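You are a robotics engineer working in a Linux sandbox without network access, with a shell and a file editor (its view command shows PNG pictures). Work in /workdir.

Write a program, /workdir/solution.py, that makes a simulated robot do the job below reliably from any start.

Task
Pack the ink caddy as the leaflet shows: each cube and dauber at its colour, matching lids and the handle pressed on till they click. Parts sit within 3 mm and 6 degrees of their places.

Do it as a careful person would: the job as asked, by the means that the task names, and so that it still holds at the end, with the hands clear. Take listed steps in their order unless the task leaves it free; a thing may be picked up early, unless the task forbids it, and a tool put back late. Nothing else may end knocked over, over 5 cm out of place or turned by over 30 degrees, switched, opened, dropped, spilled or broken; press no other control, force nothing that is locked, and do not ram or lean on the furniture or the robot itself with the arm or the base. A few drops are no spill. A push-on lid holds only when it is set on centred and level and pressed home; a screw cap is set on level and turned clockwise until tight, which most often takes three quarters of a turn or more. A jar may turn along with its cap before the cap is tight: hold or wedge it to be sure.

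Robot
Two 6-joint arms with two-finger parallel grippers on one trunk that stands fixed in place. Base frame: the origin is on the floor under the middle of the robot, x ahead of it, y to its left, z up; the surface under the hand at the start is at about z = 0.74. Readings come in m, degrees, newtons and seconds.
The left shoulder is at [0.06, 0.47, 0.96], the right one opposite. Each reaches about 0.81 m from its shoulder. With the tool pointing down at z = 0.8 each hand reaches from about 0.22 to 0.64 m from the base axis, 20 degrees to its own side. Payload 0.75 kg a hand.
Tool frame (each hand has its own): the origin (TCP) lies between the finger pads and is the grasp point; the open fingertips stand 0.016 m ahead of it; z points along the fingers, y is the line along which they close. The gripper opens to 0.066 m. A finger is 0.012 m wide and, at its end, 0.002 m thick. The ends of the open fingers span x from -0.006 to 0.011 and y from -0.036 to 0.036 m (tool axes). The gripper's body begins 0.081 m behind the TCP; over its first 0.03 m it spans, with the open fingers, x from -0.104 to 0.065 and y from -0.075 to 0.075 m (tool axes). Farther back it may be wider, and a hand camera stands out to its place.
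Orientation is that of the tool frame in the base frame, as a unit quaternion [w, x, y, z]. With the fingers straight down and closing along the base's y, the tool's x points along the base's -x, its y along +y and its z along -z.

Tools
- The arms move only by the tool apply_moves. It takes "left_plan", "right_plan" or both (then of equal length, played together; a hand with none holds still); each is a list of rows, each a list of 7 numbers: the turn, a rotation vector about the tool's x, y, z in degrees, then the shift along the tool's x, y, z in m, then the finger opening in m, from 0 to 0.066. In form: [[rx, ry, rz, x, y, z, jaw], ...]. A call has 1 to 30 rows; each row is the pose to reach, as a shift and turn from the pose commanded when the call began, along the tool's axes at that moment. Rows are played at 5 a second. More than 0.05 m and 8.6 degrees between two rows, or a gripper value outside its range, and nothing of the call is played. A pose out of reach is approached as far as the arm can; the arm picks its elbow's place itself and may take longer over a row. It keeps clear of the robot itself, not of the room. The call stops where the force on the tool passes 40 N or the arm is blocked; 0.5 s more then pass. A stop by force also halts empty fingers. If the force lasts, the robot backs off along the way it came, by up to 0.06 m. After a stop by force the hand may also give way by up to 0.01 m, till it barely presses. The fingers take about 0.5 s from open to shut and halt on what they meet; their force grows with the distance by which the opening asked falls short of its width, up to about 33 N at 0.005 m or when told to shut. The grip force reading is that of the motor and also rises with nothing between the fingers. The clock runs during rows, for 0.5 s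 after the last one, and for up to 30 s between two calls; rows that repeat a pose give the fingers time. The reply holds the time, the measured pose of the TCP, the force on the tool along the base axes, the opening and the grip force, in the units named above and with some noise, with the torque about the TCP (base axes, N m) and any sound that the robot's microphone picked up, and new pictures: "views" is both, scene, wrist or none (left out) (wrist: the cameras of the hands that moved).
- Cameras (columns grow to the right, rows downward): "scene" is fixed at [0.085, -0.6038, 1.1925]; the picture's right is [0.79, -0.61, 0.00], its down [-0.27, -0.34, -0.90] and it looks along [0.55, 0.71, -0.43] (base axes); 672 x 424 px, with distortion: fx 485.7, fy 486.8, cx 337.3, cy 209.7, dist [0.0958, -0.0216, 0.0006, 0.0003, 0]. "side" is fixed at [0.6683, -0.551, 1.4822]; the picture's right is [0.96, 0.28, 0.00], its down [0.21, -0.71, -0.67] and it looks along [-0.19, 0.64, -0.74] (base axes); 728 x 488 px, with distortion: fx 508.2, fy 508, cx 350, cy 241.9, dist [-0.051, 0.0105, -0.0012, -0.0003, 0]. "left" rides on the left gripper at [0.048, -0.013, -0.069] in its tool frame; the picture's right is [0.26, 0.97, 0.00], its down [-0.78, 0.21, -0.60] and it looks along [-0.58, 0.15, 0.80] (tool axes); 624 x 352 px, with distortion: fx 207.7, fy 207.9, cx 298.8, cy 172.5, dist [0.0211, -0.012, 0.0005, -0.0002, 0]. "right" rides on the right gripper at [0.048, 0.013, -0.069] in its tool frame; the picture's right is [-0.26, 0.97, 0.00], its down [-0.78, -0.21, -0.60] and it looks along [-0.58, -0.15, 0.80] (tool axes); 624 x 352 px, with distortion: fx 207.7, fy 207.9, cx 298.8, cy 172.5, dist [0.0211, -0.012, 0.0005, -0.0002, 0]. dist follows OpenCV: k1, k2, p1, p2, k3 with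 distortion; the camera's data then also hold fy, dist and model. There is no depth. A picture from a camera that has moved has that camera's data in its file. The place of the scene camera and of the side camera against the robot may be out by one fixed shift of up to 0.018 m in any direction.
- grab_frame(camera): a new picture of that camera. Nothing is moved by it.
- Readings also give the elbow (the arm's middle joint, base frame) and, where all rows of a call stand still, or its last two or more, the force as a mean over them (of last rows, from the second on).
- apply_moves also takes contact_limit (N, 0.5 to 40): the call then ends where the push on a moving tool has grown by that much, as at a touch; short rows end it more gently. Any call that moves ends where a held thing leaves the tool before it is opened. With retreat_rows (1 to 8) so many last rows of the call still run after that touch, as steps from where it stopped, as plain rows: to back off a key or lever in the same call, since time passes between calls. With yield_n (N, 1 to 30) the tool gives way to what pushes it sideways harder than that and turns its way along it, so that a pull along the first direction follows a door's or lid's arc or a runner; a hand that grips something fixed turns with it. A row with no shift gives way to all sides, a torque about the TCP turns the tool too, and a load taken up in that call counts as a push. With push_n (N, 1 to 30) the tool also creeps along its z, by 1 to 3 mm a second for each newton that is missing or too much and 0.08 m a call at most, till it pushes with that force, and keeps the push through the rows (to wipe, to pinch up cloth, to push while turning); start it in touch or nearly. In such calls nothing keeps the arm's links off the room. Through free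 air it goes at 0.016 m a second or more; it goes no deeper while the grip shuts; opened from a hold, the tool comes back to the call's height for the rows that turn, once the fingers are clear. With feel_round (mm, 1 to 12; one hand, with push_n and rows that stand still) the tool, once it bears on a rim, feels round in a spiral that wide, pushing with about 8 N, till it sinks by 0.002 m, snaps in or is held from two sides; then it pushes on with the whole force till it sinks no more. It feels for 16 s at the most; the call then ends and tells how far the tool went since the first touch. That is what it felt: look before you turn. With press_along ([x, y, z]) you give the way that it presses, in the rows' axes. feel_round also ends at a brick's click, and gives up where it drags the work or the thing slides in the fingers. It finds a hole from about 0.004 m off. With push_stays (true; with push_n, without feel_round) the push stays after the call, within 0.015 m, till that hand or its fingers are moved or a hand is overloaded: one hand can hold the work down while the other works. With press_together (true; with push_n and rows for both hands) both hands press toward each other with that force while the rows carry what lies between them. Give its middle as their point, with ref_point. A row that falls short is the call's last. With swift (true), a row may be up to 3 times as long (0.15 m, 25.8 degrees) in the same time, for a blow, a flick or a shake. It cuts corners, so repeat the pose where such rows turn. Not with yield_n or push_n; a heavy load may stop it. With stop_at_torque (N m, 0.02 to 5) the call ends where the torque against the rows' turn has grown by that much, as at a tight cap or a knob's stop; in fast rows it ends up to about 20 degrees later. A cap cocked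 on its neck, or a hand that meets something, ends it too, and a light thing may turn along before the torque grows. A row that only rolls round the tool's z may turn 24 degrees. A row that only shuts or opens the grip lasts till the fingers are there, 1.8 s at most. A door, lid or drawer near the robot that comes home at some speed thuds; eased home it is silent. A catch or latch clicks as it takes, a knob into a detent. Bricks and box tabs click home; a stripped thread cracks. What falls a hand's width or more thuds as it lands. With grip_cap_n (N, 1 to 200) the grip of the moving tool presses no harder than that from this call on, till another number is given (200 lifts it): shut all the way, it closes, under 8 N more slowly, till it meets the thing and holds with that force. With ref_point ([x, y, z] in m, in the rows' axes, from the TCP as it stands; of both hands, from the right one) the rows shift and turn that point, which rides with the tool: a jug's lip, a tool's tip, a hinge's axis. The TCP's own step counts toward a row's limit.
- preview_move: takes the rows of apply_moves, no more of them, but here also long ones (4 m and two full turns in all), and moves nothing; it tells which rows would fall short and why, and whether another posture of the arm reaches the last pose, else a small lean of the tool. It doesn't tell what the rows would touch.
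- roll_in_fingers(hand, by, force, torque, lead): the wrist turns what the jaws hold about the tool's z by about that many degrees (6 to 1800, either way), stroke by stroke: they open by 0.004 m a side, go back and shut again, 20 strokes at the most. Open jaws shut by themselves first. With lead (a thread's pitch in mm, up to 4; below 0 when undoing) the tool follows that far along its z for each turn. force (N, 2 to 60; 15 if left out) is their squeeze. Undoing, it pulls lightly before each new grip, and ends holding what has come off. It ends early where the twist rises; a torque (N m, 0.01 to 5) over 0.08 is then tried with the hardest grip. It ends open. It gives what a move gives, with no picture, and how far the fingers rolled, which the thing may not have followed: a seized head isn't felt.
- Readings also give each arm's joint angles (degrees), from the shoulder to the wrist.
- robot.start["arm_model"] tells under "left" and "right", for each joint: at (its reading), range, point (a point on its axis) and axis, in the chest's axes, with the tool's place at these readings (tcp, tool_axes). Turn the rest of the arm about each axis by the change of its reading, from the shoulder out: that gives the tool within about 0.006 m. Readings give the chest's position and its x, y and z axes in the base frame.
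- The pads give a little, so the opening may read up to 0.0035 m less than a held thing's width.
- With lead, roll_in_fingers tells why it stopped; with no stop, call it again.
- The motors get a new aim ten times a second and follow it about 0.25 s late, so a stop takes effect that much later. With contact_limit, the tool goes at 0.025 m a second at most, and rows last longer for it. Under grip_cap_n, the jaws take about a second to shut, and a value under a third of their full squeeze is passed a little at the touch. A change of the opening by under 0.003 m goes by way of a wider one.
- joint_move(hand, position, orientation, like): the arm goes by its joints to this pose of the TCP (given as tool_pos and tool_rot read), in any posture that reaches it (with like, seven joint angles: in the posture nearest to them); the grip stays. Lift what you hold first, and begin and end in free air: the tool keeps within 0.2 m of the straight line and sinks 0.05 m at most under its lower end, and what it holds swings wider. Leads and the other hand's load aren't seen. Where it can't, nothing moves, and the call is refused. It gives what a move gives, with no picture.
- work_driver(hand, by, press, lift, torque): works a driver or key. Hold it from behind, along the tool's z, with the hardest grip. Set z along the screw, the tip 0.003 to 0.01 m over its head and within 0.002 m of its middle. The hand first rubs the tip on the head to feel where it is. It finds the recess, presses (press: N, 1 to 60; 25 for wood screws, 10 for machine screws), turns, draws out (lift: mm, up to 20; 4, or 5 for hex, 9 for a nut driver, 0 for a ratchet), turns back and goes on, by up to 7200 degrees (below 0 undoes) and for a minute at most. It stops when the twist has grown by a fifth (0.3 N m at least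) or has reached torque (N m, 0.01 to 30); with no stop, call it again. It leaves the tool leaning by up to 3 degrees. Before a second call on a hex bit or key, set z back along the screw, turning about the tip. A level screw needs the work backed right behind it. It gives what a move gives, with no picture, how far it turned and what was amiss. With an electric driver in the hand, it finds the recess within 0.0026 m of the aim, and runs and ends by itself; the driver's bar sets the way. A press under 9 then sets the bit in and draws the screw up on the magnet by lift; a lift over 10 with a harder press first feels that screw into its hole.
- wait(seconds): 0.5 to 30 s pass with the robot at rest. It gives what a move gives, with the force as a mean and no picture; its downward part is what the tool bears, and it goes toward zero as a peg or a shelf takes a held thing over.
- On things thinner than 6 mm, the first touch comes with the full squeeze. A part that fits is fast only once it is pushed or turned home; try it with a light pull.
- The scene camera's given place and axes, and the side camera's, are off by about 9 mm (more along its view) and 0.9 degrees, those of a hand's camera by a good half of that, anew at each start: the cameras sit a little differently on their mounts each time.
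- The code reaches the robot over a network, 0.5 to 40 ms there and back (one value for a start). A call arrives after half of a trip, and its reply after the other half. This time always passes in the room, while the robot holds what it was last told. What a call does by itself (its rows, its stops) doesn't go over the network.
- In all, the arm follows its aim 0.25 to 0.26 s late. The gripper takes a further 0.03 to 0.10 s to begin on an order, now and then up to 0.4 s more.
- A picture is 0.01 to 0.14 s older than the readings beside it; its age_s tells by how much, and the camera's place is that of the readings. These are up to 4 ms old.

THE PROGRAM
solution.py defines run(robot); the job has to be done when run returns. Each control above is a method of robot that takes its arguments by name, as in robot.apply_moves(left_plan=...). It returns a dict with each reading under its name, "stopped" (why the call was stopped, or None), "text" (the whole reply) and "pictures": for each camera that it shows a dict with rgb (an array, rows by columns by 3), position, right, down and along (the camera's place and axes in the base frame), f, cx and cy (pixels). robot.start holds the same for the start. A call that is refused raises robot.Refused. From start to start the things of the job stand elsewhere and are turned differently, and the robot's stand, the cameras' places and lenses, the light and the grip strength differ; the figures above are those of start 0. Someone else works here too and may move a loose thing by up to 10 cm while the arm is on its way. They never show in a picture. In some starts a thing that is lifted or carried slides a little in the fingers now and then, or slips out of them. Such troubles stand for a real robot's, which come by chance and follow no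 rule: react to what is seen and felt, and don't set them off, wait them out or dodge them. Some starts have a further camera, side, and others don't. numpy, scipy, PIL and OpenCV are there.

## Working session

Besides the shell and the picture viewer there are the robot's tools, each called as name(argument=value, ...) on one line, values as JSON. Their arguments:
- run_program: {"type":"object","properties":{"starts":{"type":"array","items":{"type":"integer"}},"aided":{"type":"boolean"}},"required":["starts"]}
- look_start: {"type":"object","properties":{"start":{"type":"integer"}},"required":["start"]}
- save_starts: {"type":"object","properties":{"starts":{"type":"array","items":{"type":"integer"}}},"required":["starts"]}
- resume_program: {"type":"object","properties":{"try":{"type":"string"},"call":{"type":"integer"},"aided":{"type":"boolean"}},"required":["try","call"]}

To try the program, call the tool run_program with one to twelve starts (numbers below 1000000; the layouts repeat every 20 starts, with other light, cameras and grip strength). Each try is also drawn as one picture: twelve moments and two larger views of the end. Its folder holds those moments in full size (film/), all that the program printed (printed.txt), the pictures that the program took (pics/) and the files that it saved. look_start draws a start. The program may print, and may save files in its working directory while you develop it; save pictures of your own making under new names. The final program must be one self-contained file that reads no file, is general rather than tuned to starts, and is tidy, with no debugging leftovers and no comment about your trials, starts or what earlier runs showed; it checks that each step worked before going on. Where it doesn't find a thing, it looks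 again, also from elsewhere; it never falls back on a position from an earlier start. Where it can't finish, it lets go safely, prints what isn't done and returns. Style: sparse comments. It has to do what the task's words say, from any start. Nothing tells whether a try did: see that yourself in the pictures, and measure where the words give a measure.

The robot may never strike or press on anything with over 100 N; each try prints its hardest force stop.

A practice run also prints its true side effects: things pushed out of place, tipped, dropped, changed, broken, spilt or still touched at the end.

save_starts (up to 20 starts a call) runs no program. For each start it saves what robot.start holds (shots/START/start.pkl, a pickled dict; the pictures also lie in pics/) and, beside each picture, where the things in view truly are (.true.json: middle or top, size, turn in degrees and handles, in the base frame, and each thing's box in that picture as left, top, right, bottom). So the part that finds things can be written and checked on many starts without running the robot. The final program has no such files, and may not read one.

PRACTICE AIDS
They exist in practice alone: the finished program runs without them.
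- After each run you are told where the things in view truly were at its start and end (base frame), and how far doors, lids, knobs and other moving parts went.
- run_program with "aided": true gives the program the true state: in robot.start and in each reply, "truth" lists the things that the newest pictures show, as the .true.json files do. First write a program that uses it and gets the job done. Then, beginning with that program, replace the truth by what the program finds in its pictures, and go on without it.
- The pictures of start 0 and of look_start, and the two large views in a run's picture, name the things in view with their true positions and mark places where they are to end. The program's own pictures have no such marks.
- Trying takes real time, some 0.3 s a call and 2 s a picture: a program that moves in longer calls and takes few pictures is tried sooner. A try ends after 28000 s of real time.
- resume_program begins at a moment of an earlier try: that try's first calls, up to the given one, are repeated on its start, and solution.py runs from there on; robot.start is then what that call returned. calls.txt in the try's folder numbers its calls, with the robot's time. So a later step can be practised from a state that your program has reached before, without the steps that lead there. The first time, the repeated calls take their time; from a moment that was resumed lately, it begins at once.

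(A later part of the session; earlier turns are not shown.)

run_program(starts=[74,75,76,77,78,79,80,81,82,83,84,85], aided=true)

```text
start 74: the program ran to its end; ended at 1109 s after 627 calls; force stops 0; side effects: none; picture: runs/035_start74/film.png
truly, at the start (base frame, m): weighted ink caddy middle [0.505, 0.051, 0.756], turned -81.0 degrees; red ink cube middle [0.4, 0.278, 0.75], turned -37.0 degrees; red dauber middle [0.654, 0.448, 0.764], turned 153.0 degrees; orange ink cube middle [0.531, 0.444, 0.759], turned 178.0 degrees; orange dauber middle [0.617, 0.189, 0.764], turned -123.0 degrees; yellow ink cube middle [0.466, 0.244, 0.759], turned 125.0 degrees; yellow dauber middle [0.598, 0.35, 0.773], turned -90.0 degrees; green ink cube middle [0.534, 0.258, 0.759], turned -90.0 degrees; green dauber middle [0.55, 0.202, 0.773], turned 147.0 degrees; blue ink cube middle [0.534, 0.33, 0.759], turned -90.0 degrees; blue dauber middle [0.593, 0.485, 0.748], turned 1.0 degrees; purple ink cube middle [0.422, 0.419, 0.756], turned -44.0 degrees; purple dauber middle [0.657, 0.311, 0.764], turned -138.0 degrees; red lid middle [0.482, -0.328, 0.754], turned -9.0 degrees; orange lid middle [0.442, -0.275, 0.754], turned 97.0 degrees; yellow lid middle [0.508, -0.101, 0.754], turned -173.0 degrees
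truly, at the end (base frame, m): weighted ink caddy middle [0.327, 0.026, 0.756], turned -80.0 degrees; red ink cube middle [0.367, 0.091, 0.764], turned 10.0 degrees; red dauber middle [0.331, 0.084, 0.784], turned 104.0 degrees; orange ink cube middle [0.378, 0.035, 0.764], turned -170.0 degrees; orange dauber middle [0.341, 0.029, 0.784], turned -143.0 degrees; yellow ink cube middle [0.388, -0.02, 0.764], turned 100.0 degrees; yellow dauber middle [0.352, -0.027, 0.784], turned -126.0 degrees; green ink cube middle [0.268, 0.072, 0.764], turned -80.0 degrees; green dauber middle [0.302, 0.079, 0.784], turned 173.0 degrees; blue ink cube middle [0.276, 0.017, 0.764], turned -80.0 degrees; blue dauber middle [0.312, 0.024, 0.784], turned -34.0 degrees; purple ink cube middle [0.288, -0.038, 0.764], turned 10.0 degrees; purple dauber middle [0.322, -0.033, 0.784], turned -126.0 degrees; red lid middle [0.367, 0.091, 0.774], turned -80.0 degrees; orange lid middle [0.378, 0.035, 0.774], turned -170.0 degrees; yellow lid middle [0.388, -0.02, 0.774], turned -170.0 degrees
yellow cube, it is not as it seemed
green cube, it has slipped out of the fingers
orange lid, it has slipped out of the fingers
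blue dauber, it has slipped out of the fingers
The caddy is packed.

start 75: the program ran to its end; ended at 1502 s after 672 calls; force stops 0; side effects: none; picture: runs/035_start75/film.png
truly, at the start (base frame, m): weighted ink caddy middle [0.518, 0.014, 0.756], turned -95.0 degrees; red ink cube middle [0.449, 0.278, 0.759], turned -77.0 degrees; red dauber middle [0.502, 0.479, 0.764], turned -48.0 degrees; orange ink cube middle [0.406, 0.444, 0.75], turned 153.0 degrees; orange dauber middle [0.598, 0.22, 0.773], turned -90.0 degrees; yellow ink cube middle [0.47, 0.208, 0.759], turned -90.0 degrees; yellow dauber middle [0.657, 0.372, 0.764], turned 134.0 degrees; green ink cube middle [0.534, 0.208, 0.759], turned -90.0 degrees; green dauber middle [0.65, 0.241, 0.764], turned 176.0 degrees; blue ink cube middle [0.506, 0.295, 0.759], turned -111.0 degrees; blue dauber middle [0.721, 0.308, 0.764], turned -36.0 degrees; purple ink cube middle [0.455, 0.356, 0.759], turned -94.0 degrees; purple dauber middle [0.56, 0.257, 0.773], turned -153.0 degrees; red lid middle [0.584, -0.352, 0.754], turned 2.0 degrees; orange lid middle [0.473, -0.347, 0.754], turned 84.0 degrees; yellow lid middle [0.513, -0.182, 0.754], turned 132.0 degrees
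truly, at the end (base frame, m): weighted ink caddy middle [0.325, 0.028, 0.756], turned -95.0 degrees; red ink cube middle [0.381, 0.079, 0.764], turned -95.0 degrees; red dauber middle [0.502, 0.479, 0.764], turned -48.0 degrees; orange ink cube middle [0.376, 0.024, 0.764], turned 175.0 degrees; orange dauber middle [0.598, 0.22, 0.773], turned -90.0 degrees; yellow ink cube middle [0.376, -0.032, 0.773], turned -70.0 degrees; yellow dauber middle [0.657, 0.372, 0.764], turned 134.0 degrees; green ink cube middle [0.279, 0.088, 0.764], turned -4.0 degrees; green dauber middle [0.65, 0.241, 0.764], turned 176.0 degrees; blue ink cube middle [0.275, 0.032, 0.764], turned -94.0 degrees; blue dauber middle [0.721, 0.308, 0.764], turned -36.0 degrees; purple ink cube middle [0.27, -0.024, 0.764], turned -94.0 degrees; purple dauber middle [0.56, 0.257, 0.773], turned -153.0 degrees; red lid middle [0.584, -0.352, 0.754], turned 2.0 degrees; orange lid middle [0.473, -0.347, 0.754], turned 84.0 degrees; yellow lid middle [0.513, -0.182, 0.754], turned 132.0 degrees
red cube, the caddy is not where it was
yellow cube, it has slipped out of the fingers
yellow cube, it is not as it seemed
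yellow cube, it is not as it seemed
yellow cube, it is not as it seemed
yellow cube, it is not as it seemed
yellow cube, it is not as it seemed
yellow cube, it is not as it seemed
yellow cube, the fingers don't hold it squarely
yellow cube, it is not as it seemed
yellow cube, the fingers don't hold it squarely
yellow cube, it is not as it seemed
yellow cube, it is not as it seemed
Not done: yellow cube, red lid, orange lid, yellow lid, green lid, blue lid, purple lid, red dauber, orange dauber, yellow dauber, green dauber, blue dauber, purple dauber, handle, the last inspection

start 76: the program ran to its end; ended at 979 s after 566 calls; force stops 0; side effects: none; picture: runs/035_start76/film.png
truly, at the start (base frame, m): weighted ink caddy middle [0.512, 0.047, 0.756], turned -92.0 degrees; red ink cube middle [0.41, 0.306, 0.75], turned 60.0 degrees; red dauber middle [0.553, 0.449, 0.773], turned -57.0 degrees; orange ink cube middle [0.537, 0.383, 0.759], turned -17.0 degrees; orange dauber middle [0.652, 0.228, 0.764], turned -57.0 degrees; yellow ink cube middle [0.445, 0.236, 0.759], turned -56.0 degrees; yellow dauber middle [0.657, 0.331, 0.764], turned 173.0 degrees; green ink cube middle [0.536, 0.239, 0.759], turned 129.0 degrees; green dauber middle [0.598, 0.23, 0.773], turned -90.0 degrees; blue ink cube middle [0.534, 0.33, 0.759], turned -90.0 degrees; blue dauber middle [0.652, 0.436, 0.764], turned -156.0 degrees; purple ink cube middle [0.345, 0.26, 0.75], turned 136.0 degrees; purple dauber middle [0.654, 0.291, 0.764], turned -98.0 degrees; red lid middle [0.548, -0.335, 0.754], turned -134.0 degrees; orange lid middle [0.473, -0.349, 0.754], turned -83.0 degrees; yellow lid middle [0.516, -0.162, 0.754], turned -133.0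 degrees
truly, at the end (base frame, m): weighted ink caddy middle [0.335, 0.04, 0.756], turned -89.0 degrees; red ink cube middle [0.384, 0.097, 0.764], turned 91.0 degrees; red dauber middle [0.349, 0.097, 0.784], turned -101.0 degrees; orange ink cube middle [0.385, 0.04, 0.764], turned -89.0 degrees; orange dauber middle [0.35, 0.04, 0.784], turned -104.0 degrees; yellow ink cube middle [0.386, -0.016, 0.764], turned 1.0 degrees; yellow dauber middle [0.35, -0.015, 0.784], turned 160.0 degrees; green ink cube middle [0.283, 0.094, 0.764], turned -179.0 degrees; green dauber middle [0.318, 0.096, 0.784], turned -59.0 degrees; blue ink cube middle [0.283, 0.039, 0.764], turned -89.0 degrees; blue dauber middle [0.319, 0.04, 0.784], turned -152.0 degrees; purple ink cube middle [0.285, -0.017, 0.764], turned -179.0 degrees; purple dauber middle [0.32, -0.016, 0.784], turned -81.0 degrees; red lid middle [0.384, 0.097, 0.774], turned -89.0 degrees; orange lid middle [0.385, 0.04, 0.774], turned -88.0 degrees; yellow lid middle [0.386, -0.016, 0.774], turned -179.0 degrees
orange cube, it has slipped out of the fingers
blue lid, the right arm was stopped: injected drop
orange dauber, it has slipped out of the fingers
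The caddy is packed.

start 77: the program ran to its end; ended at 1177 s after 647 calls; force stops 0; side effects: none; picture: runs/035_start77/film.png
truly, at the start (base frame, m): weighted ink caddy middle [0.518, 0.055, 0.756], turned -90.0 degrees; red ink cube middle [0.412, 0.296, 0.75], turned 168.0 degrees; red dauber middle [0.65, 0.393, 0.764], turned -87.0 degrees; orange ink cube middle [0.547, 0.407, 0.759], turned -16.0 degrees; orange dauber middle [0.598, 0.27, 0.773], turned -90.0 degrees; yellow ink cube middle [0.47, 0.258, 0.759], turned -90.0 degrees; yellow dauber middle [0.598, 0.35, 0.773], turned -90.0 degrees; green ink cube middle [0.541, 0.212, 0.759], turned -58.0 degrees; green dauber middle [0.608, 0.175, 0.748], turned -169.0 degrees; blue ink cube middle [0.534, 0.33, 0.759], turned -90.0 degrees; blue dauber middle [0.61, 0.484, 0.764], turned 116.0 degrees; purple ink cube middle [0.466, 0.45, 0.759], turned -38.0 degrees; purple dauber middle [0.656, 0.327, 0.764], turned 170.0 degrees; red lid middle [0.553, -0.277, 0.754], turned 102.0 degrees; orange lid middle [0.466, -0.33, 0.754], turned 67.0 degrees; yellow lid middle [0.504, -0.078, 0.751], turned -75.0 degrees
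truly, at the end (base frame, m): weighted ink caddy middle [0.324, 0.034, 0.756], turned -89.0 degrees; red ink cube middle [0.375, 0.091, 0.764], turned -179.0 degrees; red dauber middle [0.337, 0.091, 0.784], turned -129.0 degrees; orange ink cube middle [0.375, 0.034, 0.764], turned 1.0 degrees; orange dauber middle [0.339, 0.035, 0.784], turned -134.0 degrees; yellow ink cube middle [0.376, -0.021, 0.764], turned -89.0 degrees; yellow dauber middle [0.341, -0.021, 0.784], turned -133.0 degrees; green ink cube middle [0.272, 0.088, 0.764], turned -89.0 degrees; green dauber middle [0.308, 0.09, 0.784], turned 46.0 degrees; blue ink cube middle [0.274, 0.033, 0.764], turned -89.0 degrees; blue dauber middle [0.309, 0.034, 0.784], turned -151.0 degrees; purple ink cube middle [0.275, -0.023, 0.764], turned 2.0 degrees; purple dauber middle [0.31, -0.022, 0.784], turned -171.0 degrees; red lid middle [0.375, 0.091, 0.774], turned -179.0 degrees; orange lid middle [0.375, 0.034, 0.774], turned 91.0 degrees; yellow lid middle [0.376, -0.021, 0.774], turned -88.0 degrees
red cube, things are not as they were last seen
green cube, it has slipped out of the fingers
red cube, things are not as they were last seen
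purple lid, it has slipped out of the fingers
blue dauber, it has slipped out of the fingers
The caddy is packed.

start 78: the program ran to its end; ended at 1013 s after 572 calls; force stops 0; side effects: none; picture: runs/035_start78/film.png
truly, at the start (base frame, m): weighted ink caddy middle [0.497, 0.048, 0.756], turned -85.0 degrees; red ink cube middle [0.478, 0.291, 0.759], turned -137.0 degrees; red dauber middle [0.659, 0.431, 0.764], turned -156.0 degrees; orange ink cube middle [0.513, 0.411, 0.759], turned -161.0 degrees; orange dauber middle [0.598, 0.27, 0.773], turned -90.0 degrees; yellow ink cube middle [0.326, 0.227, 0.75], turned -23.0 degrees; yellow dauber middle [0.575, 0.318, 0.773], turned -118.0 degrees; green ink cube middle [0.534, 0.258, 0.759], turned -90.0 degrees; green dauber middle [0.649, 0.194, 0.764], turned 40.0 degrees; blue ink cube middle [0.534, 0.33, 0.759], turned -90.0 degrees; blue dauber middle [0.571, 0.527, 0.764], turned 94.0 degrees; purple ink cube middle [0.44, 0.44, 0.759], turned 90.0 degrees; purple dauber middle [0.652, 0.346, 0.764], turned 145.0 degrees; red lid middle [0.56, -0.311, 0.754], turned -138.0 degrees; orange lid middle [0.422, -0.314, 0.745], turned -70.0 degrees; yellow lid middle [0.541, -0.135, 0.754], turned -89.0 degrees
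truly, at the end (base frame, m): weighted ink caddy middle [0.324, 0.041, 0.756], turned -83.0 degrees; red ink cube middle [0.368, 0.103, 0.764], turned -83.0 degrees; red dauber middle [0.332, 0.099, 0.784], turned 166.0 degrees; orange ink cube middle [0.374, 0.046, 0.764], turned -173.0 degrees; orange dauber middle [0.339, 0.042, 0.784], turned -114.0 degrees; yellow ink cube middle [0.381, -0.009, 0.764], turned 7.0 degrees; yellow dauber middle [0.346, -0.013, 0.784], turned -156.0 degrees; green ink cube middle [0.267, 0.091, 0.764], turned -83.0 degrees; green dauber middle [0.301, 0.095, 0.784], turned 62.0 degrees; blue ink cube middle [0.273, 0.034, 0.764], turned -83.0 degrees; blue dauber middle [0.308, 0.04, 0.784], turned 102.0 degrees; purple ink cube middle [0.279, -0.021, 0.764], turned 97.0 degrees; purple dauber middle [0.316, -0.017, 0.784], turned 152.0 degrees; red lid middle [0.368, 0.103, 0.774], turned -173.0 degrees; orange lid middle [0.374, 0.046, 0.774], turned -174.0 degrees; yellow lid middle [0.381, -0.009, 0.774], turned -83.0 degrees
red cube, it has slipped out of the fingers
orange lid, it has slipped out of the fingers
green lid, it is not as it seemed
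green dauber, it has slipped out of the fingers
handle, it has slipped out of the fingers
The caddy is packed.

start 79: the program ran to its end; ended at 1222 s after 667 calls; force stops 0; side effects: none; picture: runs/035_start79/film.png
truly, at the start (base frame, m): weighted ink caddy middle [0.502, 0.064, 0.756], turned -95.0 degrees; red ink cube middle [0.459, 0.333, 0.759], turned -155.0 degrees; red dauber middle [0.573, 0.385, 0.773], turned 56.0 degrees; orange ink cube middle [0.524, 0.382, 0.759], turned 70.0 degrees; orange dauber middle [0.581, 0.177, 0.756], turned 35.0 degrees; yellow ink cube middle [0.358, 0.234, 0.75], turned 157.0 degrees; yellow dauber middle [0.598, 0.35, 0.773], turned -90.0 degrees; green ink cube middle [0.534, 0.258, 0.759], turned -90.0 degrees; green dauber middle [0.654, 0.238, 0.748], turned -86.0 degrees; blue ink cube middle [0.534, 0.33, 0.759], turned -90.0 degrees; blue dauber middle [0.767, 0.334, 0.764], turned 75.0 degrees; purple ink cube middle [0.463, 0.457, 0.759], turned -1.0 degrees; purple dauber middle [0.598, 0.31, 0.773], turned -90.0 degrees; red lid middle [0.521, -0.34, 0.754], turned -18.0 degrees; orange lid middle [0.468, -0.33, 0.754], turned 7.0 degrees; yellow lid middle [0.525, -0.172, 0.754], turned 171.0 degrees
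truly, at the end (base frame, m): weighted ink caddy middle [0.335, 0.032, 0.756], turned -90.0 degrees; red ink cube middle [0.387, 0.087, 0.764], turned 180.0 degrees; red dauber middle [0.35, 0.089, 0.784], turned 25.0 degrees; orange ink cube middle [0.386, 0.033, 0.764], turned 89.0 degrees; orange dauber middle [0.349, 0.032, 0.784], turned -1.0 degrees; yellow ink cube middle [0.386, -0.024, 0.764], turned 179.0 degrees; yellow dauber middle [0.349, -0.024, 0.784], turned -89.0 degrees; green ink cube middle [0.283, 0.088, 0.764], turned -90.0 degrees; green dauber middle [0.321, 0.088, 0.784], turned 81.0 degrees; blue ink cube middle [0.283, 0.032, 0.764], turned -90.0 degrees; blue dauber middle [0.32, 0.033, 0.784], turned 89.0 degrees; purple ink cube middle [0.283, -0.024, 0.764], turned -1.0 degrees; purple dauber middle [0.319, -0.023, 0.784], turned -78.0 degrees; red lid middle [0.387, 0.087, 0.774], turned 0.0 degrees; orange lid middle [0.386, 0.033, 0.774], turned -1.0 degrees; yellow lid middle [0.386, -0.024, 0.774], turned 179.0 degrees
blue cube, it has slipped out of the fingers
purple lid, it has slipped out of the fingers
orange dauber, things are not as they were last seen
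purple dauber, it has slipped out of the fingers
The caddy is packed.

start 80: the program ran to its end; ended at 1193 s after 591 calls; force stops 0; side effects: none; picture: runs/035_start80/film.png
truly, at the start (base frame, m): weighted ink caddy middle [0.518, 0.055, 0.756], turned -90.0 degrees; red ink cube middle [0.41, 0.31, 0.755], turned 129.0 degrees; red dauber middle [0.763, 0.341, 0.764], turned -71.0 degrees; orange ink cube middle [0.523, 0.382, 0.759], turned -88.0 degrees; orange dauber middle [0.59, 0.271, 0.773], turned -88.0 degrees; yellow ink cube middle [0.454, 0.207, 0.759], turned -1.0 degrees; yellow dauber middle [0.588, 0.351, 0.773], turned -88.0 degrees; green ink cube middle [0.493, 0.267, 0.759], turned -20.0 degrees; green dauber middle [0.643, 0.206, 0.753], turned 134.0 degrees; blue ink cube middle [0.524, 0.33, 0.759], turned -88.0 degrees; blue dauber middle [0.604, 0.504, 0.764], turned 123.0 degrees; purple ink cube middle [0.408, 0.457, 0.756], turned 43.0 degrees; purple dauber middle [0.639, 0.35, 0.748], turned -84.0 degrees; red lid middle [0.515, -0.271, 0.754], turned 75.0 degrees; orange lid middle [0.428, -0.295, 0.752], turned -80.0 degrees; yellow lid middle [0.578, -0.083, 0.752], turned -153.0 degrees
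truly, at the end (base frame, m): weighted ink caddy middle [0.324, 0.027, 0.756], turned -86.0 degrees; red ink cube middle [0.372, 0.086, 0.764], turned -177.0 degrees; orange ink cube middle [0.375, 0.03, 0.764], turned 3.0 degrees; orange dauber middle [0.59, 0.271, 0.773], turned -88.0 degrees; yellow ink cube middle [0.379, -0.025, 0.764], turned 4.0 degrees; yellow dauber middle [0.588, 0.351, 0.773], turned -88.0 degrees; green ink cube middle [0.27, 0.08, 0.764], turned 4.0 degrees; green dauber middle [0.643, 0.206, 0.753], turned 134.0 degrees; blue ink cube middle [0.274, 0.023, 0.764], turned -86.0 degrees; blue dauber middle [0.604, 0.504, 0.764], turned 123.0 degrees; purple ink cube middle [0.276, -0.033, 0.764], turned -86.0 degrees; purple dauber middle [0.639, 0.35, 0.748], turned -84.0 degrees; red lid middle [0.372, 0.086, 0.774], turned 94.0 degrees; orange lid middle [0.448, 0.015, 0.745], turned 28.0 degrees; yellow lid middle [0.379, -0.025, 0.774], turned -177.0 degrees; green lid middle [0.27, 0.08, 0.774], turned -86.0 degrees
green cube, it is not as it seemed
purple cube, it has slipped out of the fingers
orange lid, it has slipped out of the fingers
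orange lid, no way to take it
orange lid, no way to take it
orange lid, no way to take it
orange lid, no way to take it
orange lid, no way to take it
orange lid, no way to take it
orange lid, no way to take it
orange lid, no way to take it
orange lid, no way to take it
orange lid, no way to take it
orange lid, no way to take it
Not done: orange lid, red dauber, orange dauber, yellow dauber, green dauber, blue dauber, purple dauber, handle, the last inspection

start 81: the program ran to its end; ended at 1259 s after 688 calls; force stops 0; side effects: none; picture: runs/035_start81/film.png
truly, at the start (base frame, m): weighted ink caddy middle [0.544, 0.035, 0.756], turned 175.0 degrees; red ink cube middle [0.468, 0.312, 0.759], turned -90.0 degrees; red dauber middle [0.607, 0.466, 0.748], turned 1.0 degrees; orange ink cube middle [0.532, 0.416, 0.759], turned 114.0 degrees; orange dauber middle [0.596, 0.252, 0.773], turned -90.0 degrees; yellow ink cube middle [0.504, 0.176, 0.757], turned -166.0 degrees; yellow dauber middle [0.596, 0.332, 0.773], turned -90.0 degrees; green ink cube middle [0.532, 0.24, 0.759], turned -90.0 degrees; green dauber middle [0.651, 0.28, 0.764], turned 127.0 degrees; blue ink cube middle [0.529, 0.3, 0.759], turned -103.0 degrees; blue dauber middle [0.692, 0.37, 0.764], turned 116.0 degrees; purple ink cube middle [0.423, 0.42, 0.756], turned 17.0 degrees; purple dauber middle [0.73, 0.311, 0.764], turned -131.0 degrees; red lid middle [0.557, -0.31, 0.754], turned -94.0 degrees; orange lid middle [0.28, -0.251, 0.745], turned 109.0 degrees; yellow lid middle [0.571, -0.137, 0.754], turned -23.0 degrees
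truly, at the end (base frame, m): weighted ink caddy middle [0.33, 0.015, 0.756], turned -168.0 degrees; red ink cube middle [0.396, -0.023, 0.764], turned -168.0 degrees; red dauber middle [0.387, 0.012, 0.784], turned -89.0 degrees; orange ink cube middle [0.34, -0.032, 0.767], turned 12.0 degrees; orange dauber middle [0.333, 0.001, 0.784], turned -140.0 degrees; yellow ink cube middle [0.285, -0.047, 0.764], turned -168.0 degrees; yellow dauber middle [0.278, -0.012, 0.784], turned -158.0 degrees; green ink cube middle [0.374, 0.076, 0.764], turned -168.0 degrees; green dauber middle [0.382, 0.042, 0.784], turned 58.0 degrees; blue ink cube middle [0.319, 0.065, 0.764], turned -168.0 degrees; blue dauber middle [0.328, 0.03, 0.784], turned 60.0 degrees; purple ink cube middle [0.264, 0.054, 0.764], turned -78.0 degrees; purple dauber middle [0.272, 0.018, 0.784], turned 150.0 degrees; red lid middle [0.396, -0.023, 0.774], turned 12.0 degrees; orange lid middle [0.34, -0.034, 0.776], turned -168.0 degrees; yellow lid middle [0.285, -0.047, 0.774], turned 102.0 degrees
yellow cube, it has slipped out of the fingers
purple lid, it has slipped out of the fingers
red dauber, the fingers don't get round it
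blue dauber, it has slipped out of the fingers
handle, it has slipped out of the fingers
handle, it doesn't sit in the fingers as it should
handle, things are not as they were last seen
handle, no way to take it
The caddy is packed.

start 82: the program ran to its end; ended at 2066 s after 893 calls; force stops 0; side effects: none; picture: runs/035_start82/film.png
truly, at the start (base frame, m): weighted ink caddy middle [0.519, 0.04, 0.756], turned -86.0 degrees; red ink cube middle [0.442, 0.333, 0.759], turned 67.0 degrees; red dauber middle [0.657, 0.409, 0.764], turned 117.0 degrees; orange ink cube middle [0.499, 0.436, 0.759], turned 75.0 degrees; orange dauber middle [0.584, 0.176, 0.748], turned 180.0 degrees; yellow ink cube middle [0.426, 0.256, 0.756], turned -179.0 degrees; yellow dauber middle [0.572, 0.358, 0.773], turned 10.0 degrees; green ink cube middle [0.534, 0.258, 0.759], turned -90.0 degrees; green dauber middle [0.62, 0.207, 0.773], turned 100.0 degrees; blue ink cube middle [0.526, 0.359, 0.759], turned -74.0 degrees; blue dauber middle [0.598, 0.43, 0.773], turned -90.0 degrees; purple ink cube middle [0.416, 0.439, 0.754], turned -81.0 degrees; purple dauber middle [0.598, 0.31, 0.773], turned -90.0 degrees; red lid middle [0.546, -0.305, 0.754], turned -88.0 degrees; orange lid middle [0.45, -0.355, 0.753], turned 147.0 degrees; yellow lid middle [0.559, -0.127, 0.754], turned 40.0 degrees
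truly, at the end (base frame, m): weighted ink caddy middle [0.326, 0.007, 0.756], turned -85.0 degrees; red ink cube middle [0.371, 0.068, 0.764], turned 95.0 degrees; red dauber middle [0.657, 0.409, 0.764], turned 117.0 degrees; orange ink cube middle [0.456, 0.072, 0.75], turned 43.0 degrees; orange dauber middle [0.584, 0.176, 0.748], turned 180.0 degrees; yellow ink cube middle [0.383, -0.044, 0.764], turned 5.0 degrees; yellow dauber middle [0.572, 0.358, 0.773], turned 10.0 degrees; green ink cube middle [0.27, 0.058, 0.764], turned -84.0 degrees; green dauber middle [0.62, 0.207, 0.773], turned 100.0 degrees; blue ink cube middle [0.275, 0.002, 0.764], turned -84.0 degrees; blue dauber middle [0.598, 0.43, 0.773], turned -90.0 degrees; purple ink cube middle [0.28, -0.054, 0.764], turned -84.0 degrees; purple dauber middle [0.598, 0.31, 0.773], turned -90.0 degrees; red lid middle [0.546, -0.305, 0.754], turned -88.0 degrees; orange lid middle [0.45, -0.355, 0.753], turned 147.0 degrees; yellow lid middle [0.559, -0.127, 0.754], turned 40.0 degrees
orange cube, it has slipped out of the fingers
orange cube, it is not to be seen
orange cube, it is not to be seen
orange cube, it is not to be seen
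orange cube, it is not to be seen
orange cube, it is not to be seen
orange cube, it is not to be seen
orange cube, it is not to be seen
orange cube, it is not to be seen
orange cube, it is not to be seen
orange cube, it is not to be seen
orange cube, it is not to be seen
Not done: orange cube, red lid, orange lid, yellow lid, green lid, blue lid, purple lid, red dauber, orange dauber, yellow dauber, green dauber, blue dauber, purple dauber, handle, the last inspection

start 83: the program ran to its end; ended at 1955 s after 953 calls; force stops 0; side effects: none; picture: runs/035_start83/film.png
truly, at the start (base frame, m): weighted ink caddy middle [0.498, 0.048, 0.756], turned 171.0 degrees; red ink cube middle [0.412, 0.304, 0.75], turned 0.0 degrees; red dauber middle [0.598, 0.39, 0.773], turned -90.0 degrees; orange ink cube middle [0.553, 0.411, 0.759], turned -19.0 degrees; orange dauber middle [0.645, 0.211, 0.764], turned -17.0 degrees; yellow ink cube middle [0.41, 0.235, 0.75], turned -36.0 degrees; yellow dauber middle [0.659, 0.292, 0.764], turned 58.0 degrees; green ink cube middle [0.517, 0.222, 0.759], turned -104.0 degrees; green dauber middle [0.647, 0.254, 0.764], turned -5.0 degrees; blue ink cube middle [0.497, 0.347, 0.759], turned -46.0 degrees; blue dauber middle [0.653, 0.444, 0.748], turned -93.0 degrees; purple ink cube middle [0.411, 0.389, 0.75], turned -159.0 degrees; purple dauber middle [0.569, 0.324, 0.773], turned 124.0 degrees; red lid middle [0.534, -0.292, 0.754], turned -90.0 degrees; orange lid middle [0.49, -0.354, 0.753], turned -35.0 degrees; yellow lid middle [0.549, -0.128, 0.754], turned 139.0 degrees
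truly, at the end (base frame, m): weighted ink caddy middle [0.33, 0.029, 0.756], turned 172.0 degrees; red ink cube middle [0.378, -0.03, 0.764], turned -98.0 degrees; red dauber middle [0.342, -0.296, 0.764], turned -121.0 degrees; orange ink cube middle [0.322, -0.021, 0.764], turned -98.0 degrees; orange dauber middle [0.328, 0.012, 0.784], turned -57.0 degrees; yellow ink cube middle [0.267, -0.014, 0.764], turned -99.0 degrees; yellow dauber middle [0.272, 0.021, 0.784], turned -17.0 degrees; green ink cube middle [0.392, 0.071, 0.764], turned 172.0 degrees; green dauber middle [0.387, 0.038, 0.784], turned -71.0 degrees; blue ink cube middle [0.337, 0.079, 0.764], turned -98.0 degrees; blue dauber middle [0.333, 0.046, 0.784], turned 109.0 degrees; purple ink cube middle [0.283, 0.088, 0.764], turned 82.0 degrees; purple dauber middle [0.277, 0.055, 0.784], turned 36.0 degrees; red lid middle [0.378, -0.03, 0.774], turned -8.0 degrees; orange lid middle [0.322, -0.021, 0.774], turned -8.0 degrees; yellow lid middle [0.267, -0.014, 0.774], turned -99.0 degrees
blue cube, it has slipped out of the fingers
orange lid, things are not as they were last seen
blue lid, it has slipped out of the fingers
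orange dauber, it has slipped out of the fingers
handle, it isn't firmly in its place
not in place: red dauber, orange dauber, blue dauber, purple dauber
red dauber, the right arm was held up
red dauber, things are not as they were last seen
blue dauber, things are not as they were last seen
^^^^^^^^^^^^^^
  File "solution.py", line 2021, in attempt
    action(*arguments)
    ~~~~~~^^^^^^^^^^^^
  File "solution.py", line 2169, in outer
    result = inner(*a, **k)
  File "solution.py", line 1981, in advance
    self.search(part)
    ~~~~~~~~~~~^^^^^^
  File "solution.py", line 2169, in outer
    result = inner(*a, **k)
  File "solution.py", line 1747, in search
    view = self.behold(spot + self.random.uniform(-0.02, 0.02, 2), 0.15 + part.height / 2, swerve)
  File "solution.py", line 1661, in behold
    return arm.look()
           ~~~~~~~~^^
  File "solution.py", line 2169, in outer
    result = inner(*a, **k)
  File "solution.py", line 1181, in look
    view = self.picture()
  File "solution.py", line 1176, in picture
    reply = self.robot.grab_frame(camera=self.hand)
  File "solution.py", line 2097, in call
    raise RuntimeError("dev cut-off")
RuntimeError: dev cut-off

start 84: the program ran to its end; ended at 1312 s after 710 calls; force stops 0; side effects: none; picture: runs/035_start84/film.png
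truly, at the start (base frame, m): weighted ink caddy middle [0.539, 0.048, 0.756], turned 164.0 degrees; red ink cube middle [0.463, 0.306, 0.759], turned -102.0 degrees; red dauber middle [0.598, 0.39, 0.773], turned -90.0 degrees; orange ink cube middle [0.515, 0.457, 0.759], turned -66.0 degrees; orange dauber middle [0.598, 0.27, 0.773], turned -90.0 degrees; yellow ink cube middle [0.406, 0.201, 0.75], turned 38.0 degrees; yellow dauber middle [0.652, 0.378, 0.764], turned -168.0 degrees; green ink cube middle [0.521, 0.276, 0.759], turned -155.0 degrees; green dauber middle [0.646, 0.227, 0.764], turned -46.0 degrees; blue ink cube middle [0.534, 0.33, 0.759], turned -90.0 degrees; blue dauber middle [0.571, 0.486, 0.748], turned -1.0 degrees; purple ink cube middle [0.417, 0.411, 0.755], turned 39.0 degrees; purple dauber middle [0.651, 0.281, 0.764], turned 164.0 degrees; red lid middle [0.548, -0.349, 0.754], turned -94.0 degrees; orange lid middle [0.405, -0.324, 0.745], turned -96.0 degrees; yellow lid middle [0.572, -0.202, 0.754], turned -154.0 degrees
truly, at the end (base frame, m): weighted ink caddy middle [0.334, 0.007, 0.756], turned 173.0 degrees; red ink cube middle [0.383, -0.051, 0.764], turned 173.0 degrees; red dauber middle [0.388, -0.015, 0.784], turned -143.0 degrees; orange ink cube middle [0.327, -0.044, 0.764], turned 173.0 degrees; orange dauber middle [0.332, -0.007, 0.784], turned -158.0 degrees; yellow ink cube middle [0.273, -0.037, 0.764], turned -7.0 degrees; yellow dauber middle [0.276, 0.0, 0.784], turned -71.0 degrees; green ink cube middle [0.396, 0.05, 0.764], turned 173.0 degrees; green dauber middle [0.391, 0.015, 0.784], turned -174.0 degrees; blue ink cube middle [0.341, 0.058, 0.764], turned 173.0 degrees; blue dauber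 middle [0.336, 0.023, 0.784], turned 110.0 degrees; purple ink cube middle [0.285, 0.064, 0.764], turned -97.0 degrees; purple dauber middle [0.28, 0.03, 0.784], turned -112.0 degrees; red lid middle [0.383, -0.051, 0.774], turned -7.0 degrees; orange lid middle [0.327, -0.044, 0.774], turned -7.0 degrees; yellow lid middle [0.273, -0.037, 0.774], turned -97.0 degrees
red cube, it is not as it seemed
yellow cube, the left arm was stopped: injected drop
purple lid, it has slipped out of the fingers
yellow dauber, it has slipped out of the fingers
yellow dauber, things are not as they were last seen
yellow dauber, no way to take it
The caddy is packed.

start 85: the program ran to its end; ended at 1550 s after 953 calls; force stops 1, the hardest at 40 N; side effects: none; picture: runs/035_start85/film.png
truly, at the start (base frame, m): weighted ink caddy middle [0.507, 0.002, 0.756], turned -89.0 degrees; red ink cube middle [0.473, 0.256, 0.759], turned -20.0 degrees; red dauber middle [0.598, 0.34, 0.773], turned -90.0 degrees; orange ink cube middle [0.544, 0.341, 0.759], turned -47.0 degrees; orange dauber middle [0.621, 0.136, 0.764], turned -150.0 degrees; yellow ink cube middle [0.362, 0.175, 0.75], turned 138.0 degrees; yellow dauber middle [0.598, 0.3, 0.773], turned -90.0 degrees; green ink cube middle [0.509, 0.154, 0.759], turned 70.0 degrees; green dauber middle [0.575, 0.153, 0.773], turned 57.0 degrees; blue ink cube middle [0.534, 0.28, 0.759], turned -90.0 degrees; blue dauber middle [0.564, 0.406, 0.773], turned -28.0 degrees; purple ink cube middle [0.419, 0.357, 0.755], turned -167.0 degrees; purple dauber middle [0.65, 0.227, 0.748], turned -91.0 degrees; red lid middle [0.536, -0.338, 0.754], turned -96.0 degrees; orange lid middle [0.385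, -0.327, 0.745], turned 26.0 degrees; yellow lid middle [0.55, -0.148, 0.754], turned 88.0 degrees
truly, at the end (base frame, m): weighted ink caddy middle [0.334, 0.005, 0.756], turned -87.0 degrees; red ink cube middle [0.381, 0.064, 0.764], turned 3.0 degrees; red dauber middle [0.345, 0.062, 0.784], turned -86.0 degrees; orange ink cube middle [0.384, 0.009, 0.764], turned 4.0 degrees; orange dauber middle [0.348, 0.006, 0.784], turned -175.0 degrees; yellow ink cube middle [0.388, -0.048, 0.764], turned -177.0 degrees; yellow dauber middle [0.352, -0.05, 0.784], turned -134.0 degrees; green ink cube middle [0.28, 0.058, 0.764], turned 93.0 degrees; green dauber middle [0.315, 0.061, 0.784], turned 91.0 degrees; blue ink cube middle [0.283, 0.003, 0.764], turned -87.0 degrees; blue dauber middle [0.318, 0.005, 0.784], turned -8.0 degrees; purple ink cube middle [0.29, -0.053, 0.767], turned -177.0 degrees; purple dauber middle [0.322, -0.052, 0.784], turned 137.0 degrees; red lid middle [0.381, 0.064, 0.774], turned -87.0 degrees; orange lid middle [0.384, 0.009, 0.774], turned 4.0 degrees; yellow lid middle [0.388, -0.048, 0.774], turned 93.0 degrees
purple cube, it has slipped out of the fingers
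green lid, the right arm was stopped: injected drop
green lid, it isn't firmly in its place
green lid, it isn't firmly in its place
green lid, it isn't firmly in its place
purple lid, it has turned in the fingers
green lid, it isn't firmly in its place
green lid, it isn't firmly in its place
green lid, it isn't firmly in its place
blue dauber, it has slipped out of the fingers
  ~~~~~~^^^^^^^^^^^^
  File "solution.py", line 2169, in outer
    result = inner(*a, **k)
  File "solution.py", line 1772, in inspect
    self.press(part)
    ~~~~~~~~~~^^^^^^
  File "solution.py", line 2169, in outer
    result = inner(*a, **k)
  File "solution.py", line 1910, in press
    self.travel(arm, touching(self.scene.caddy, 0.025))
    ~~~~~~~~~~~^^^^^^^^^^^^^^^^^^^^^^^^^^^^^^^^^^^^^^^^
  File "solution.py", line 1643, in travel
    arm.play(best[0])
    ~~~~~~~~^^^^^^^^^
  File "solution.py", line 1133, in play
    self.send(rows[k:k + 30])
    ~~~~~~~~~^^^^^^^^^^^^^^^^
  File "solution.py", line 1105, in send
    self.read(self.robot.apply_moves(**{f"{self.hand}_plan": rows}, views="none"))
              ~~~~~~~~~~~~~~~~~~~~~~^^^^^^^^^^^^^^^^^^^^^^^^^^^^^^^^^^^^^^^^^^^^^
  File "solution.py", line 2097, in call
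    raise RuntimeError("dev cut-off")
RuntimeError: dev cut-off
```

```bash
cd /workdir; grep -n "INJECT\|SETBACK" runs/035_start83/log.txt; grep -n "advance handle" runs/035_start83/log.txt; awk '/advance handle 1/{f=1} f' runs/035_start83/log.txt | head -120 | cut -c1-220
```

```text
96: 168  310.3    24 INJECT blue cube row 3 ['transfer', 'insert', 'settle', 'slide', 'play', 'send']
98: 169  314.8    24   SETBACK blue cube, it has slipped out of the fingers
132: 224  408.0    28   SETBACK orange lid, things are not as they were last seen
175: 288  509.1    31 INJECT blue lid row 4 ['advance', 'transfer', 'pick', 'slide', 'play', 'send']
177: 289  513.3    31   SETBACK blue lid, it has slipped out of the fingers
223: 359  632.3    35 INJECT orange dauber row 14 ['transfer', 'insert', 'hover', 'travel', 'play', 'send']
225: 360  638.6    35   SETBACK orange dauber, it has slipped out of the fingers
338: 556 1008.6    52   SETBACK handle, it isn't firmly in its place
449: 666 1259.5    63   SETBACK not in place: red dauber, orange dauber, blue dauber, purple dauber
465: 753 1485.5    71   SETBACK red dauber, the right arm was held up
471: 766 1505.8    73   SETBACK red dauber, things are not as they were last seen
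501: 934 1921.1    92   SETBACK blue dauber, things are not as they were last seen
540: 951 1955.3    95   SETBACK ^^^^^^^^^^^^^^
317: 517  932.5    50 advance handle 1 caddy [331.6  25.5]
339: 560 1013.7    52 advance handle 2 caddy [330.8  24.2]
348: 580 1050.5    57 advance handle 3 caddy [330.8  24.2]
356: 596 1080.6    59 advance handle 4 caddy [330.8  24.2]
 517  932.5    50 advance handle 1 caddy [331.6  25.5]
 517  932.5    50   move handle right pitch 15.0 open 29 from [ 597.3 -226.3  794. ] tilt 0 lean 15 PACK lean 15
 519  937.7    51     update  [-0.9  0.3 -0.5][-0.1  0.1 -0.2]  []
 521  939.6    51     close 0.76 [ 1.5  0.1 -0.2][-0.1  0.1 -0.1] 
 523  942.6    51     work miss [ 0.8 -0.4  0.1] [2.9, 0.4, 2.4]
 524  943.7    51     gripped 0.0151
 531  960.9    51     held 0.84 [ 1.6  0.1 -3.3][-0.4  0.1  0.2]
 534  964.5    51     settled [-0.4  0.4  2.4]
 535  966.5    51     work [-1.5 -0.9  9.7][-0.1  0.2 -0.4] [-1.0, 1.9, 8.3]
 536  968.8    51     work [-4.9  0.   4.8][-0.1  0.3 -0.1] [-2.7, 0.8, 19.3]
 537  970.0    51     work [-4.4  0.7  4.5][ 0.2 -0.1  0. ] [-1.8, 4.7, 25.3]
 538  971.1    51     work [-4.2  0.4  3.4][ 0.2 -0.1  0.1] [-0.3, 5.9, 25.5]
 539  972.2    51     work [-4.6 -4.7 -7.3][-0.8  0.3  0.1] [-1.5, 0.2, 17.2]
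 540  973.4    51    HEARD snap STOP None
 543  977.4    52    HEARD pop STOP None
 543  977.4    52   press handle
 550 1000.0    52     settled [-0.2  0.2 -0.1]
 551 1001.5    52     work miss [-1.3  1.7 -4.5] [1.0, -2.3, 3.0]
 552 1002.9    52     work miss [ -2.9   6.  -16. ] [0.3, -0.7, 1.9]
 553 1004.2    52     work miss [ -5.9  10.9 -24.4] [-0.2, -0.3, 2.3]
 554 1005.5    52     work miss [ -8.   15.3 -34.1] [-0.4, 0.8, 1.4]
 556 1008.6    52   SETBACK handle, it isn't firmly in its place
 560 1013.7    52 advance handle 2 caddy [330.8  24.2]
 564 1020.2    53   found handle [342.1  59.1 779.1] 
 564 1020.2    54   move handle left pitch -75 open 29 from [342.1  59.1 779.1] tilt 78 lean 3 to [379.4 322.8 747.9] tilt 90 lean 15
 567 1028.1    56     update  [1.4 0.2 0.1][-0.5  0.1 -0.7]  []
 569 1032.1    56     close 0.32 [0.7 7.5 0.6][ 5.7 -0.2  2.8] 
 571 1035.1    56     work miss [-0.8  0.3 -0.8] [1.1, -2.0, 2.9]
 572 1036.2    56     gripped 0.0086
 575 1042.7    57     held 0.80 [ 1.8 -0.   5.7][-0.1  4.5  0.2]
 577 1046.5    57     work miss [0.1 0.  1.6] [-5.7, 3.8, 7.7]
 580 1050.5    57 advance handle 3 caddy [330.8  24.2]
 580 1050.5    57   move handle left pitch -45 open 29 from [340.  300.  747.9] tilt 90 lean 45 to [340. 300. 740.] tilt 0 lean -45
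 582 1054.1    58     update  [ 0.1  0.1 -1.2][-0.2 -0.3  0.1]  []
 584 1057.0    59     close 0.50 [ 0.2 -0.3  0. ][ 0.1  0.3 -0.1] 
 586 1059.7    59     work miss [ 0.6  0.5 -1.1] [-2.5, 3.7, 1.8]
 587 1060.9    59     gripped 0.0089
 591 1072.8    59     held 0.67 [ 0.7 -0.2 -0.4][0.2 0.6 0.1]
 593 1076.6    59     work miss [ 1.8 -1.2  1.3] [-9.4, 3.0, 8.9]
 596 1080.6    59 advance handle 4 caddy [330.8  24.2]
 596 1080.6    59   move handle left pitch 7.5 open 29 from [340.  300.  785.5] tilt 0 lean 7 PACK lean 7
 598 1087.0    59     update  [ 2.4  0.5 -0.3][ 0.3 -0.1 -0.1]  []
 600 1088.7    60     close 0.75 [ 0.1 -0.1  0.1][0.1 0.  0. ] 
 602 1091.9    60     work miss [-0.1 -0.1 -0.2] [1.1, -0.9, 3.4]
 603 1093.0    60     gripped 0.0151
 608 1106.5    60     fit follow_caddy 0.82 97 [1.5 1.4 3.5][0.3 0.  0.3]
 608 1106.5    60     held 0.87 [ 0.3 -0.   0. ][0.5 0.2 0.1]
 609 1108.1    60     settled [-0.5  0.3  0.3]
 610 1109.8    60     work [-0.9  0.1  8.7][0.1 0.  0.1] [0.7, 0.6, 5.2]
 611 1112.2    60    HEARD snap STOP None
 611 1112.2    60     work [ 0.3  0.5 -0.6][ 0.2 -0.2 -0.2] [0.3, -2.9, 18.3]
 614 1116.2    60     packed handle 
 614 1116.2    60 inspect
 618 1134.3    61     not seated yellow lid None
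 618 1134.3    61     seatfit red dauber 0.79 [ 0.2 -2.7  0.7][2.6 0.3 0. ]
 618 1134.3    61     not seated red dauber None
 618 1134.3    61     seatfit orange dauber 0.67 [ 1.  -2.4  0.9][ 2.7  0.9 -0. ]
 618 1134.3    61     not seated orange dauber None
 618 1134.3    61     not seated yellow dauber None
 618 1134.3    61     seatfit green dauber 0.71 [-0.2  2.5  0.4][-3.6 -0.2 -0. ]
 618 1134.3    61     seatfit blue dauber 0.22 [0.8 0.4 0.2][ 0.1  0.7 -0. ]
 618 1134.3    61     not seated blue dauber False
 618 1134.3    61     seatfit purple dauber 0.00 [ 1.3 -0.4  0.1][ 0.4  1.4 -0. ]
 618 1134.3    61     not seated purple dauber False
 620 1138.1    61     not seated yellow lid None
 620 1138.1    61     seatfit red dauber 0.00 [0. 0. 0.][-0. -0. -0.]
 620 1138.1    61     not seated red dauber None
 620 1138.1    61     seatfit orange dauber 0.00 [0. 0. 0.][-0. -0. -0.]
 620 1138.1    61     not seated orange dauber None
 620 1138.1    61     seatfit yellow dauber 0.00 [0. 0. 0.][-0. -0. -0.]
 620 1138.1    61     not seated yellow dauber None
 620 1138.1    61     seatfit blue dauber 0.29 [-1.7  1.2 -0.4][-1.4 -1.7 -0. ]
 620 1138.1    61     not seated blue dauber False
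 620 1138.1    61     seatfit purple dauber 0.30 [ 1.4  1.2 -0.4][-1.4  1.4  0. ]
 620 1138.1    61     not seated purple dauber False
 623 1150.2    61     seatfit red dauber 0.65 [ 0.3 -2.6 -0.1][2.6 0.2 0. ]
 623 1150.2    61     not seated red dauber False
 623 1150.2    61     seatfit orange dauber 0.11 [-0.9  0.4 -0.2][-0.3 -0.8  0. ]
 623 1150.2    61     not seated orange dauber False
 623 1150.2    61     seatfit yellow dauber 0.31 [ 0.3 -0.7 -0. ][ 0.8  0.4 -0. ]
 623 1150.2    61     not seated yellow dauber False
 623 1150.2    61     seatfit blue dauber 0.00 [0. 0. 0.][-0. -0.  0.]
 623 1150.2    61     not seated blue dauber None
 623 1150.2    61     seatfit purple dauber 0.00 [0. 0. 0.][-0. -0.  0.]
 623 1150.2    61     not seated purple dauber None
 625 1153.9    61     seatfit red dauber 0.00 [0.3 0.1 0.2][-0.1  0.4  0. ]
 625 1153.9    61     not seated red dauber False
 625 1153.9    61     seatfit orange dauber 0.33 [ 0.5 -0.7 -0.2][ 0.7  0.5 -0. ]
 625 1153.9    61     not seated orange dauber False
 625 1153.9    61     seatfit yellow dauber 0.39 [-1.3 -0.3  0.3][ 0.1 -1.  -0. ]
 625 1153.9    61     not seated yellow dauber False
 625 1153.9    61     seatfit blue dauber 0.00 [0. 0. 0.][ 0. -0. -0.]
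 625 1153.9    61     not seated blue dauber None
 625 1153.9    61     seatfit purple dauber 0.00 [0. 0. 0.][ 0. -0. -0.]
 625 1153.9    61     not seated purple dauber None
 627 1156.0    61     seatfit red dauber 0.34 [ 0.8 -0.6 -0.2][ 0.5  0.5 -0. ]
 627 1156.0    61     not seated red dauber False
 630 1167.5    61     seatfit red dauber 0.00 [0. 0. 0.][-0.  0. -0.]
 630 1167.5    61     not seated red dauber None
 633 1179.3    62     seatfit red dauber 0.37 [-1.5 -0.2  0.2][ 0.1 -1.1 -0. ]
 633 1179.3    62     not seated red dauber False
 636 1191.8    62     seatfit red dauber 0.00 [-0.6 -0.5  0.3][ 0.4 -0.4 -0. ]
 636 1191.8    62     not seated red dauber None
 638 1196.4    62     seatfit orange dauber 0.71 [ 0.8 -2.8  0.7][3.1 0.8 0. ]
 638 1196.4    62     not seated orange dauber None
 640 1199.7    62     seatfit orange dauber 0.00 [0. 0. 0.][0. 0. 0.]
 640 1199.7    62     not seated orange dauber None
 642 1204.6    62     seatfit orange dauber 0.19 [-0.1 -0.1 -0.1][ 0.3 -0.1 -0. ]
 642 1204.6    62     not seated orange dauber False
 644 1210.9    62     seatfit orange dauber 0.00 [0. 0. 0.][-0.  0.  0.]
 644 1210.9    62     not seated orange dauber None
 646 1215.3    62     seatfit yellow dauber 0.72 [ 0.2 -1.9  0.4][2.1 0.2 0. ]
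 646 1215.3    62     not seated yellow dauber None
 648 1218.6    62     seatfit yellow dauber 0.00 [0. 0. 0.][0. 0. 0.]
 648 1218.6    62     not seated yellow dauber None
 650 1223.5    62     seatfit yellow dauber 0.71 [ 0.1 -2.5 -0.1][ 2.  0. -0.]
 652 1226.1    63     seatfit blue dauber 0.23 [ 0.1  0.8 -0. ][-0.7  0.1  0. ]
 652 1226.1    63     not seated blue dauber False
 654 1229.4    63     seatfit blue dauber 0.21 [-0.2  0.  -0.1][-0.1 -0.1 -0. ]
 654 1229.4    63     not seated blue dauber False
```

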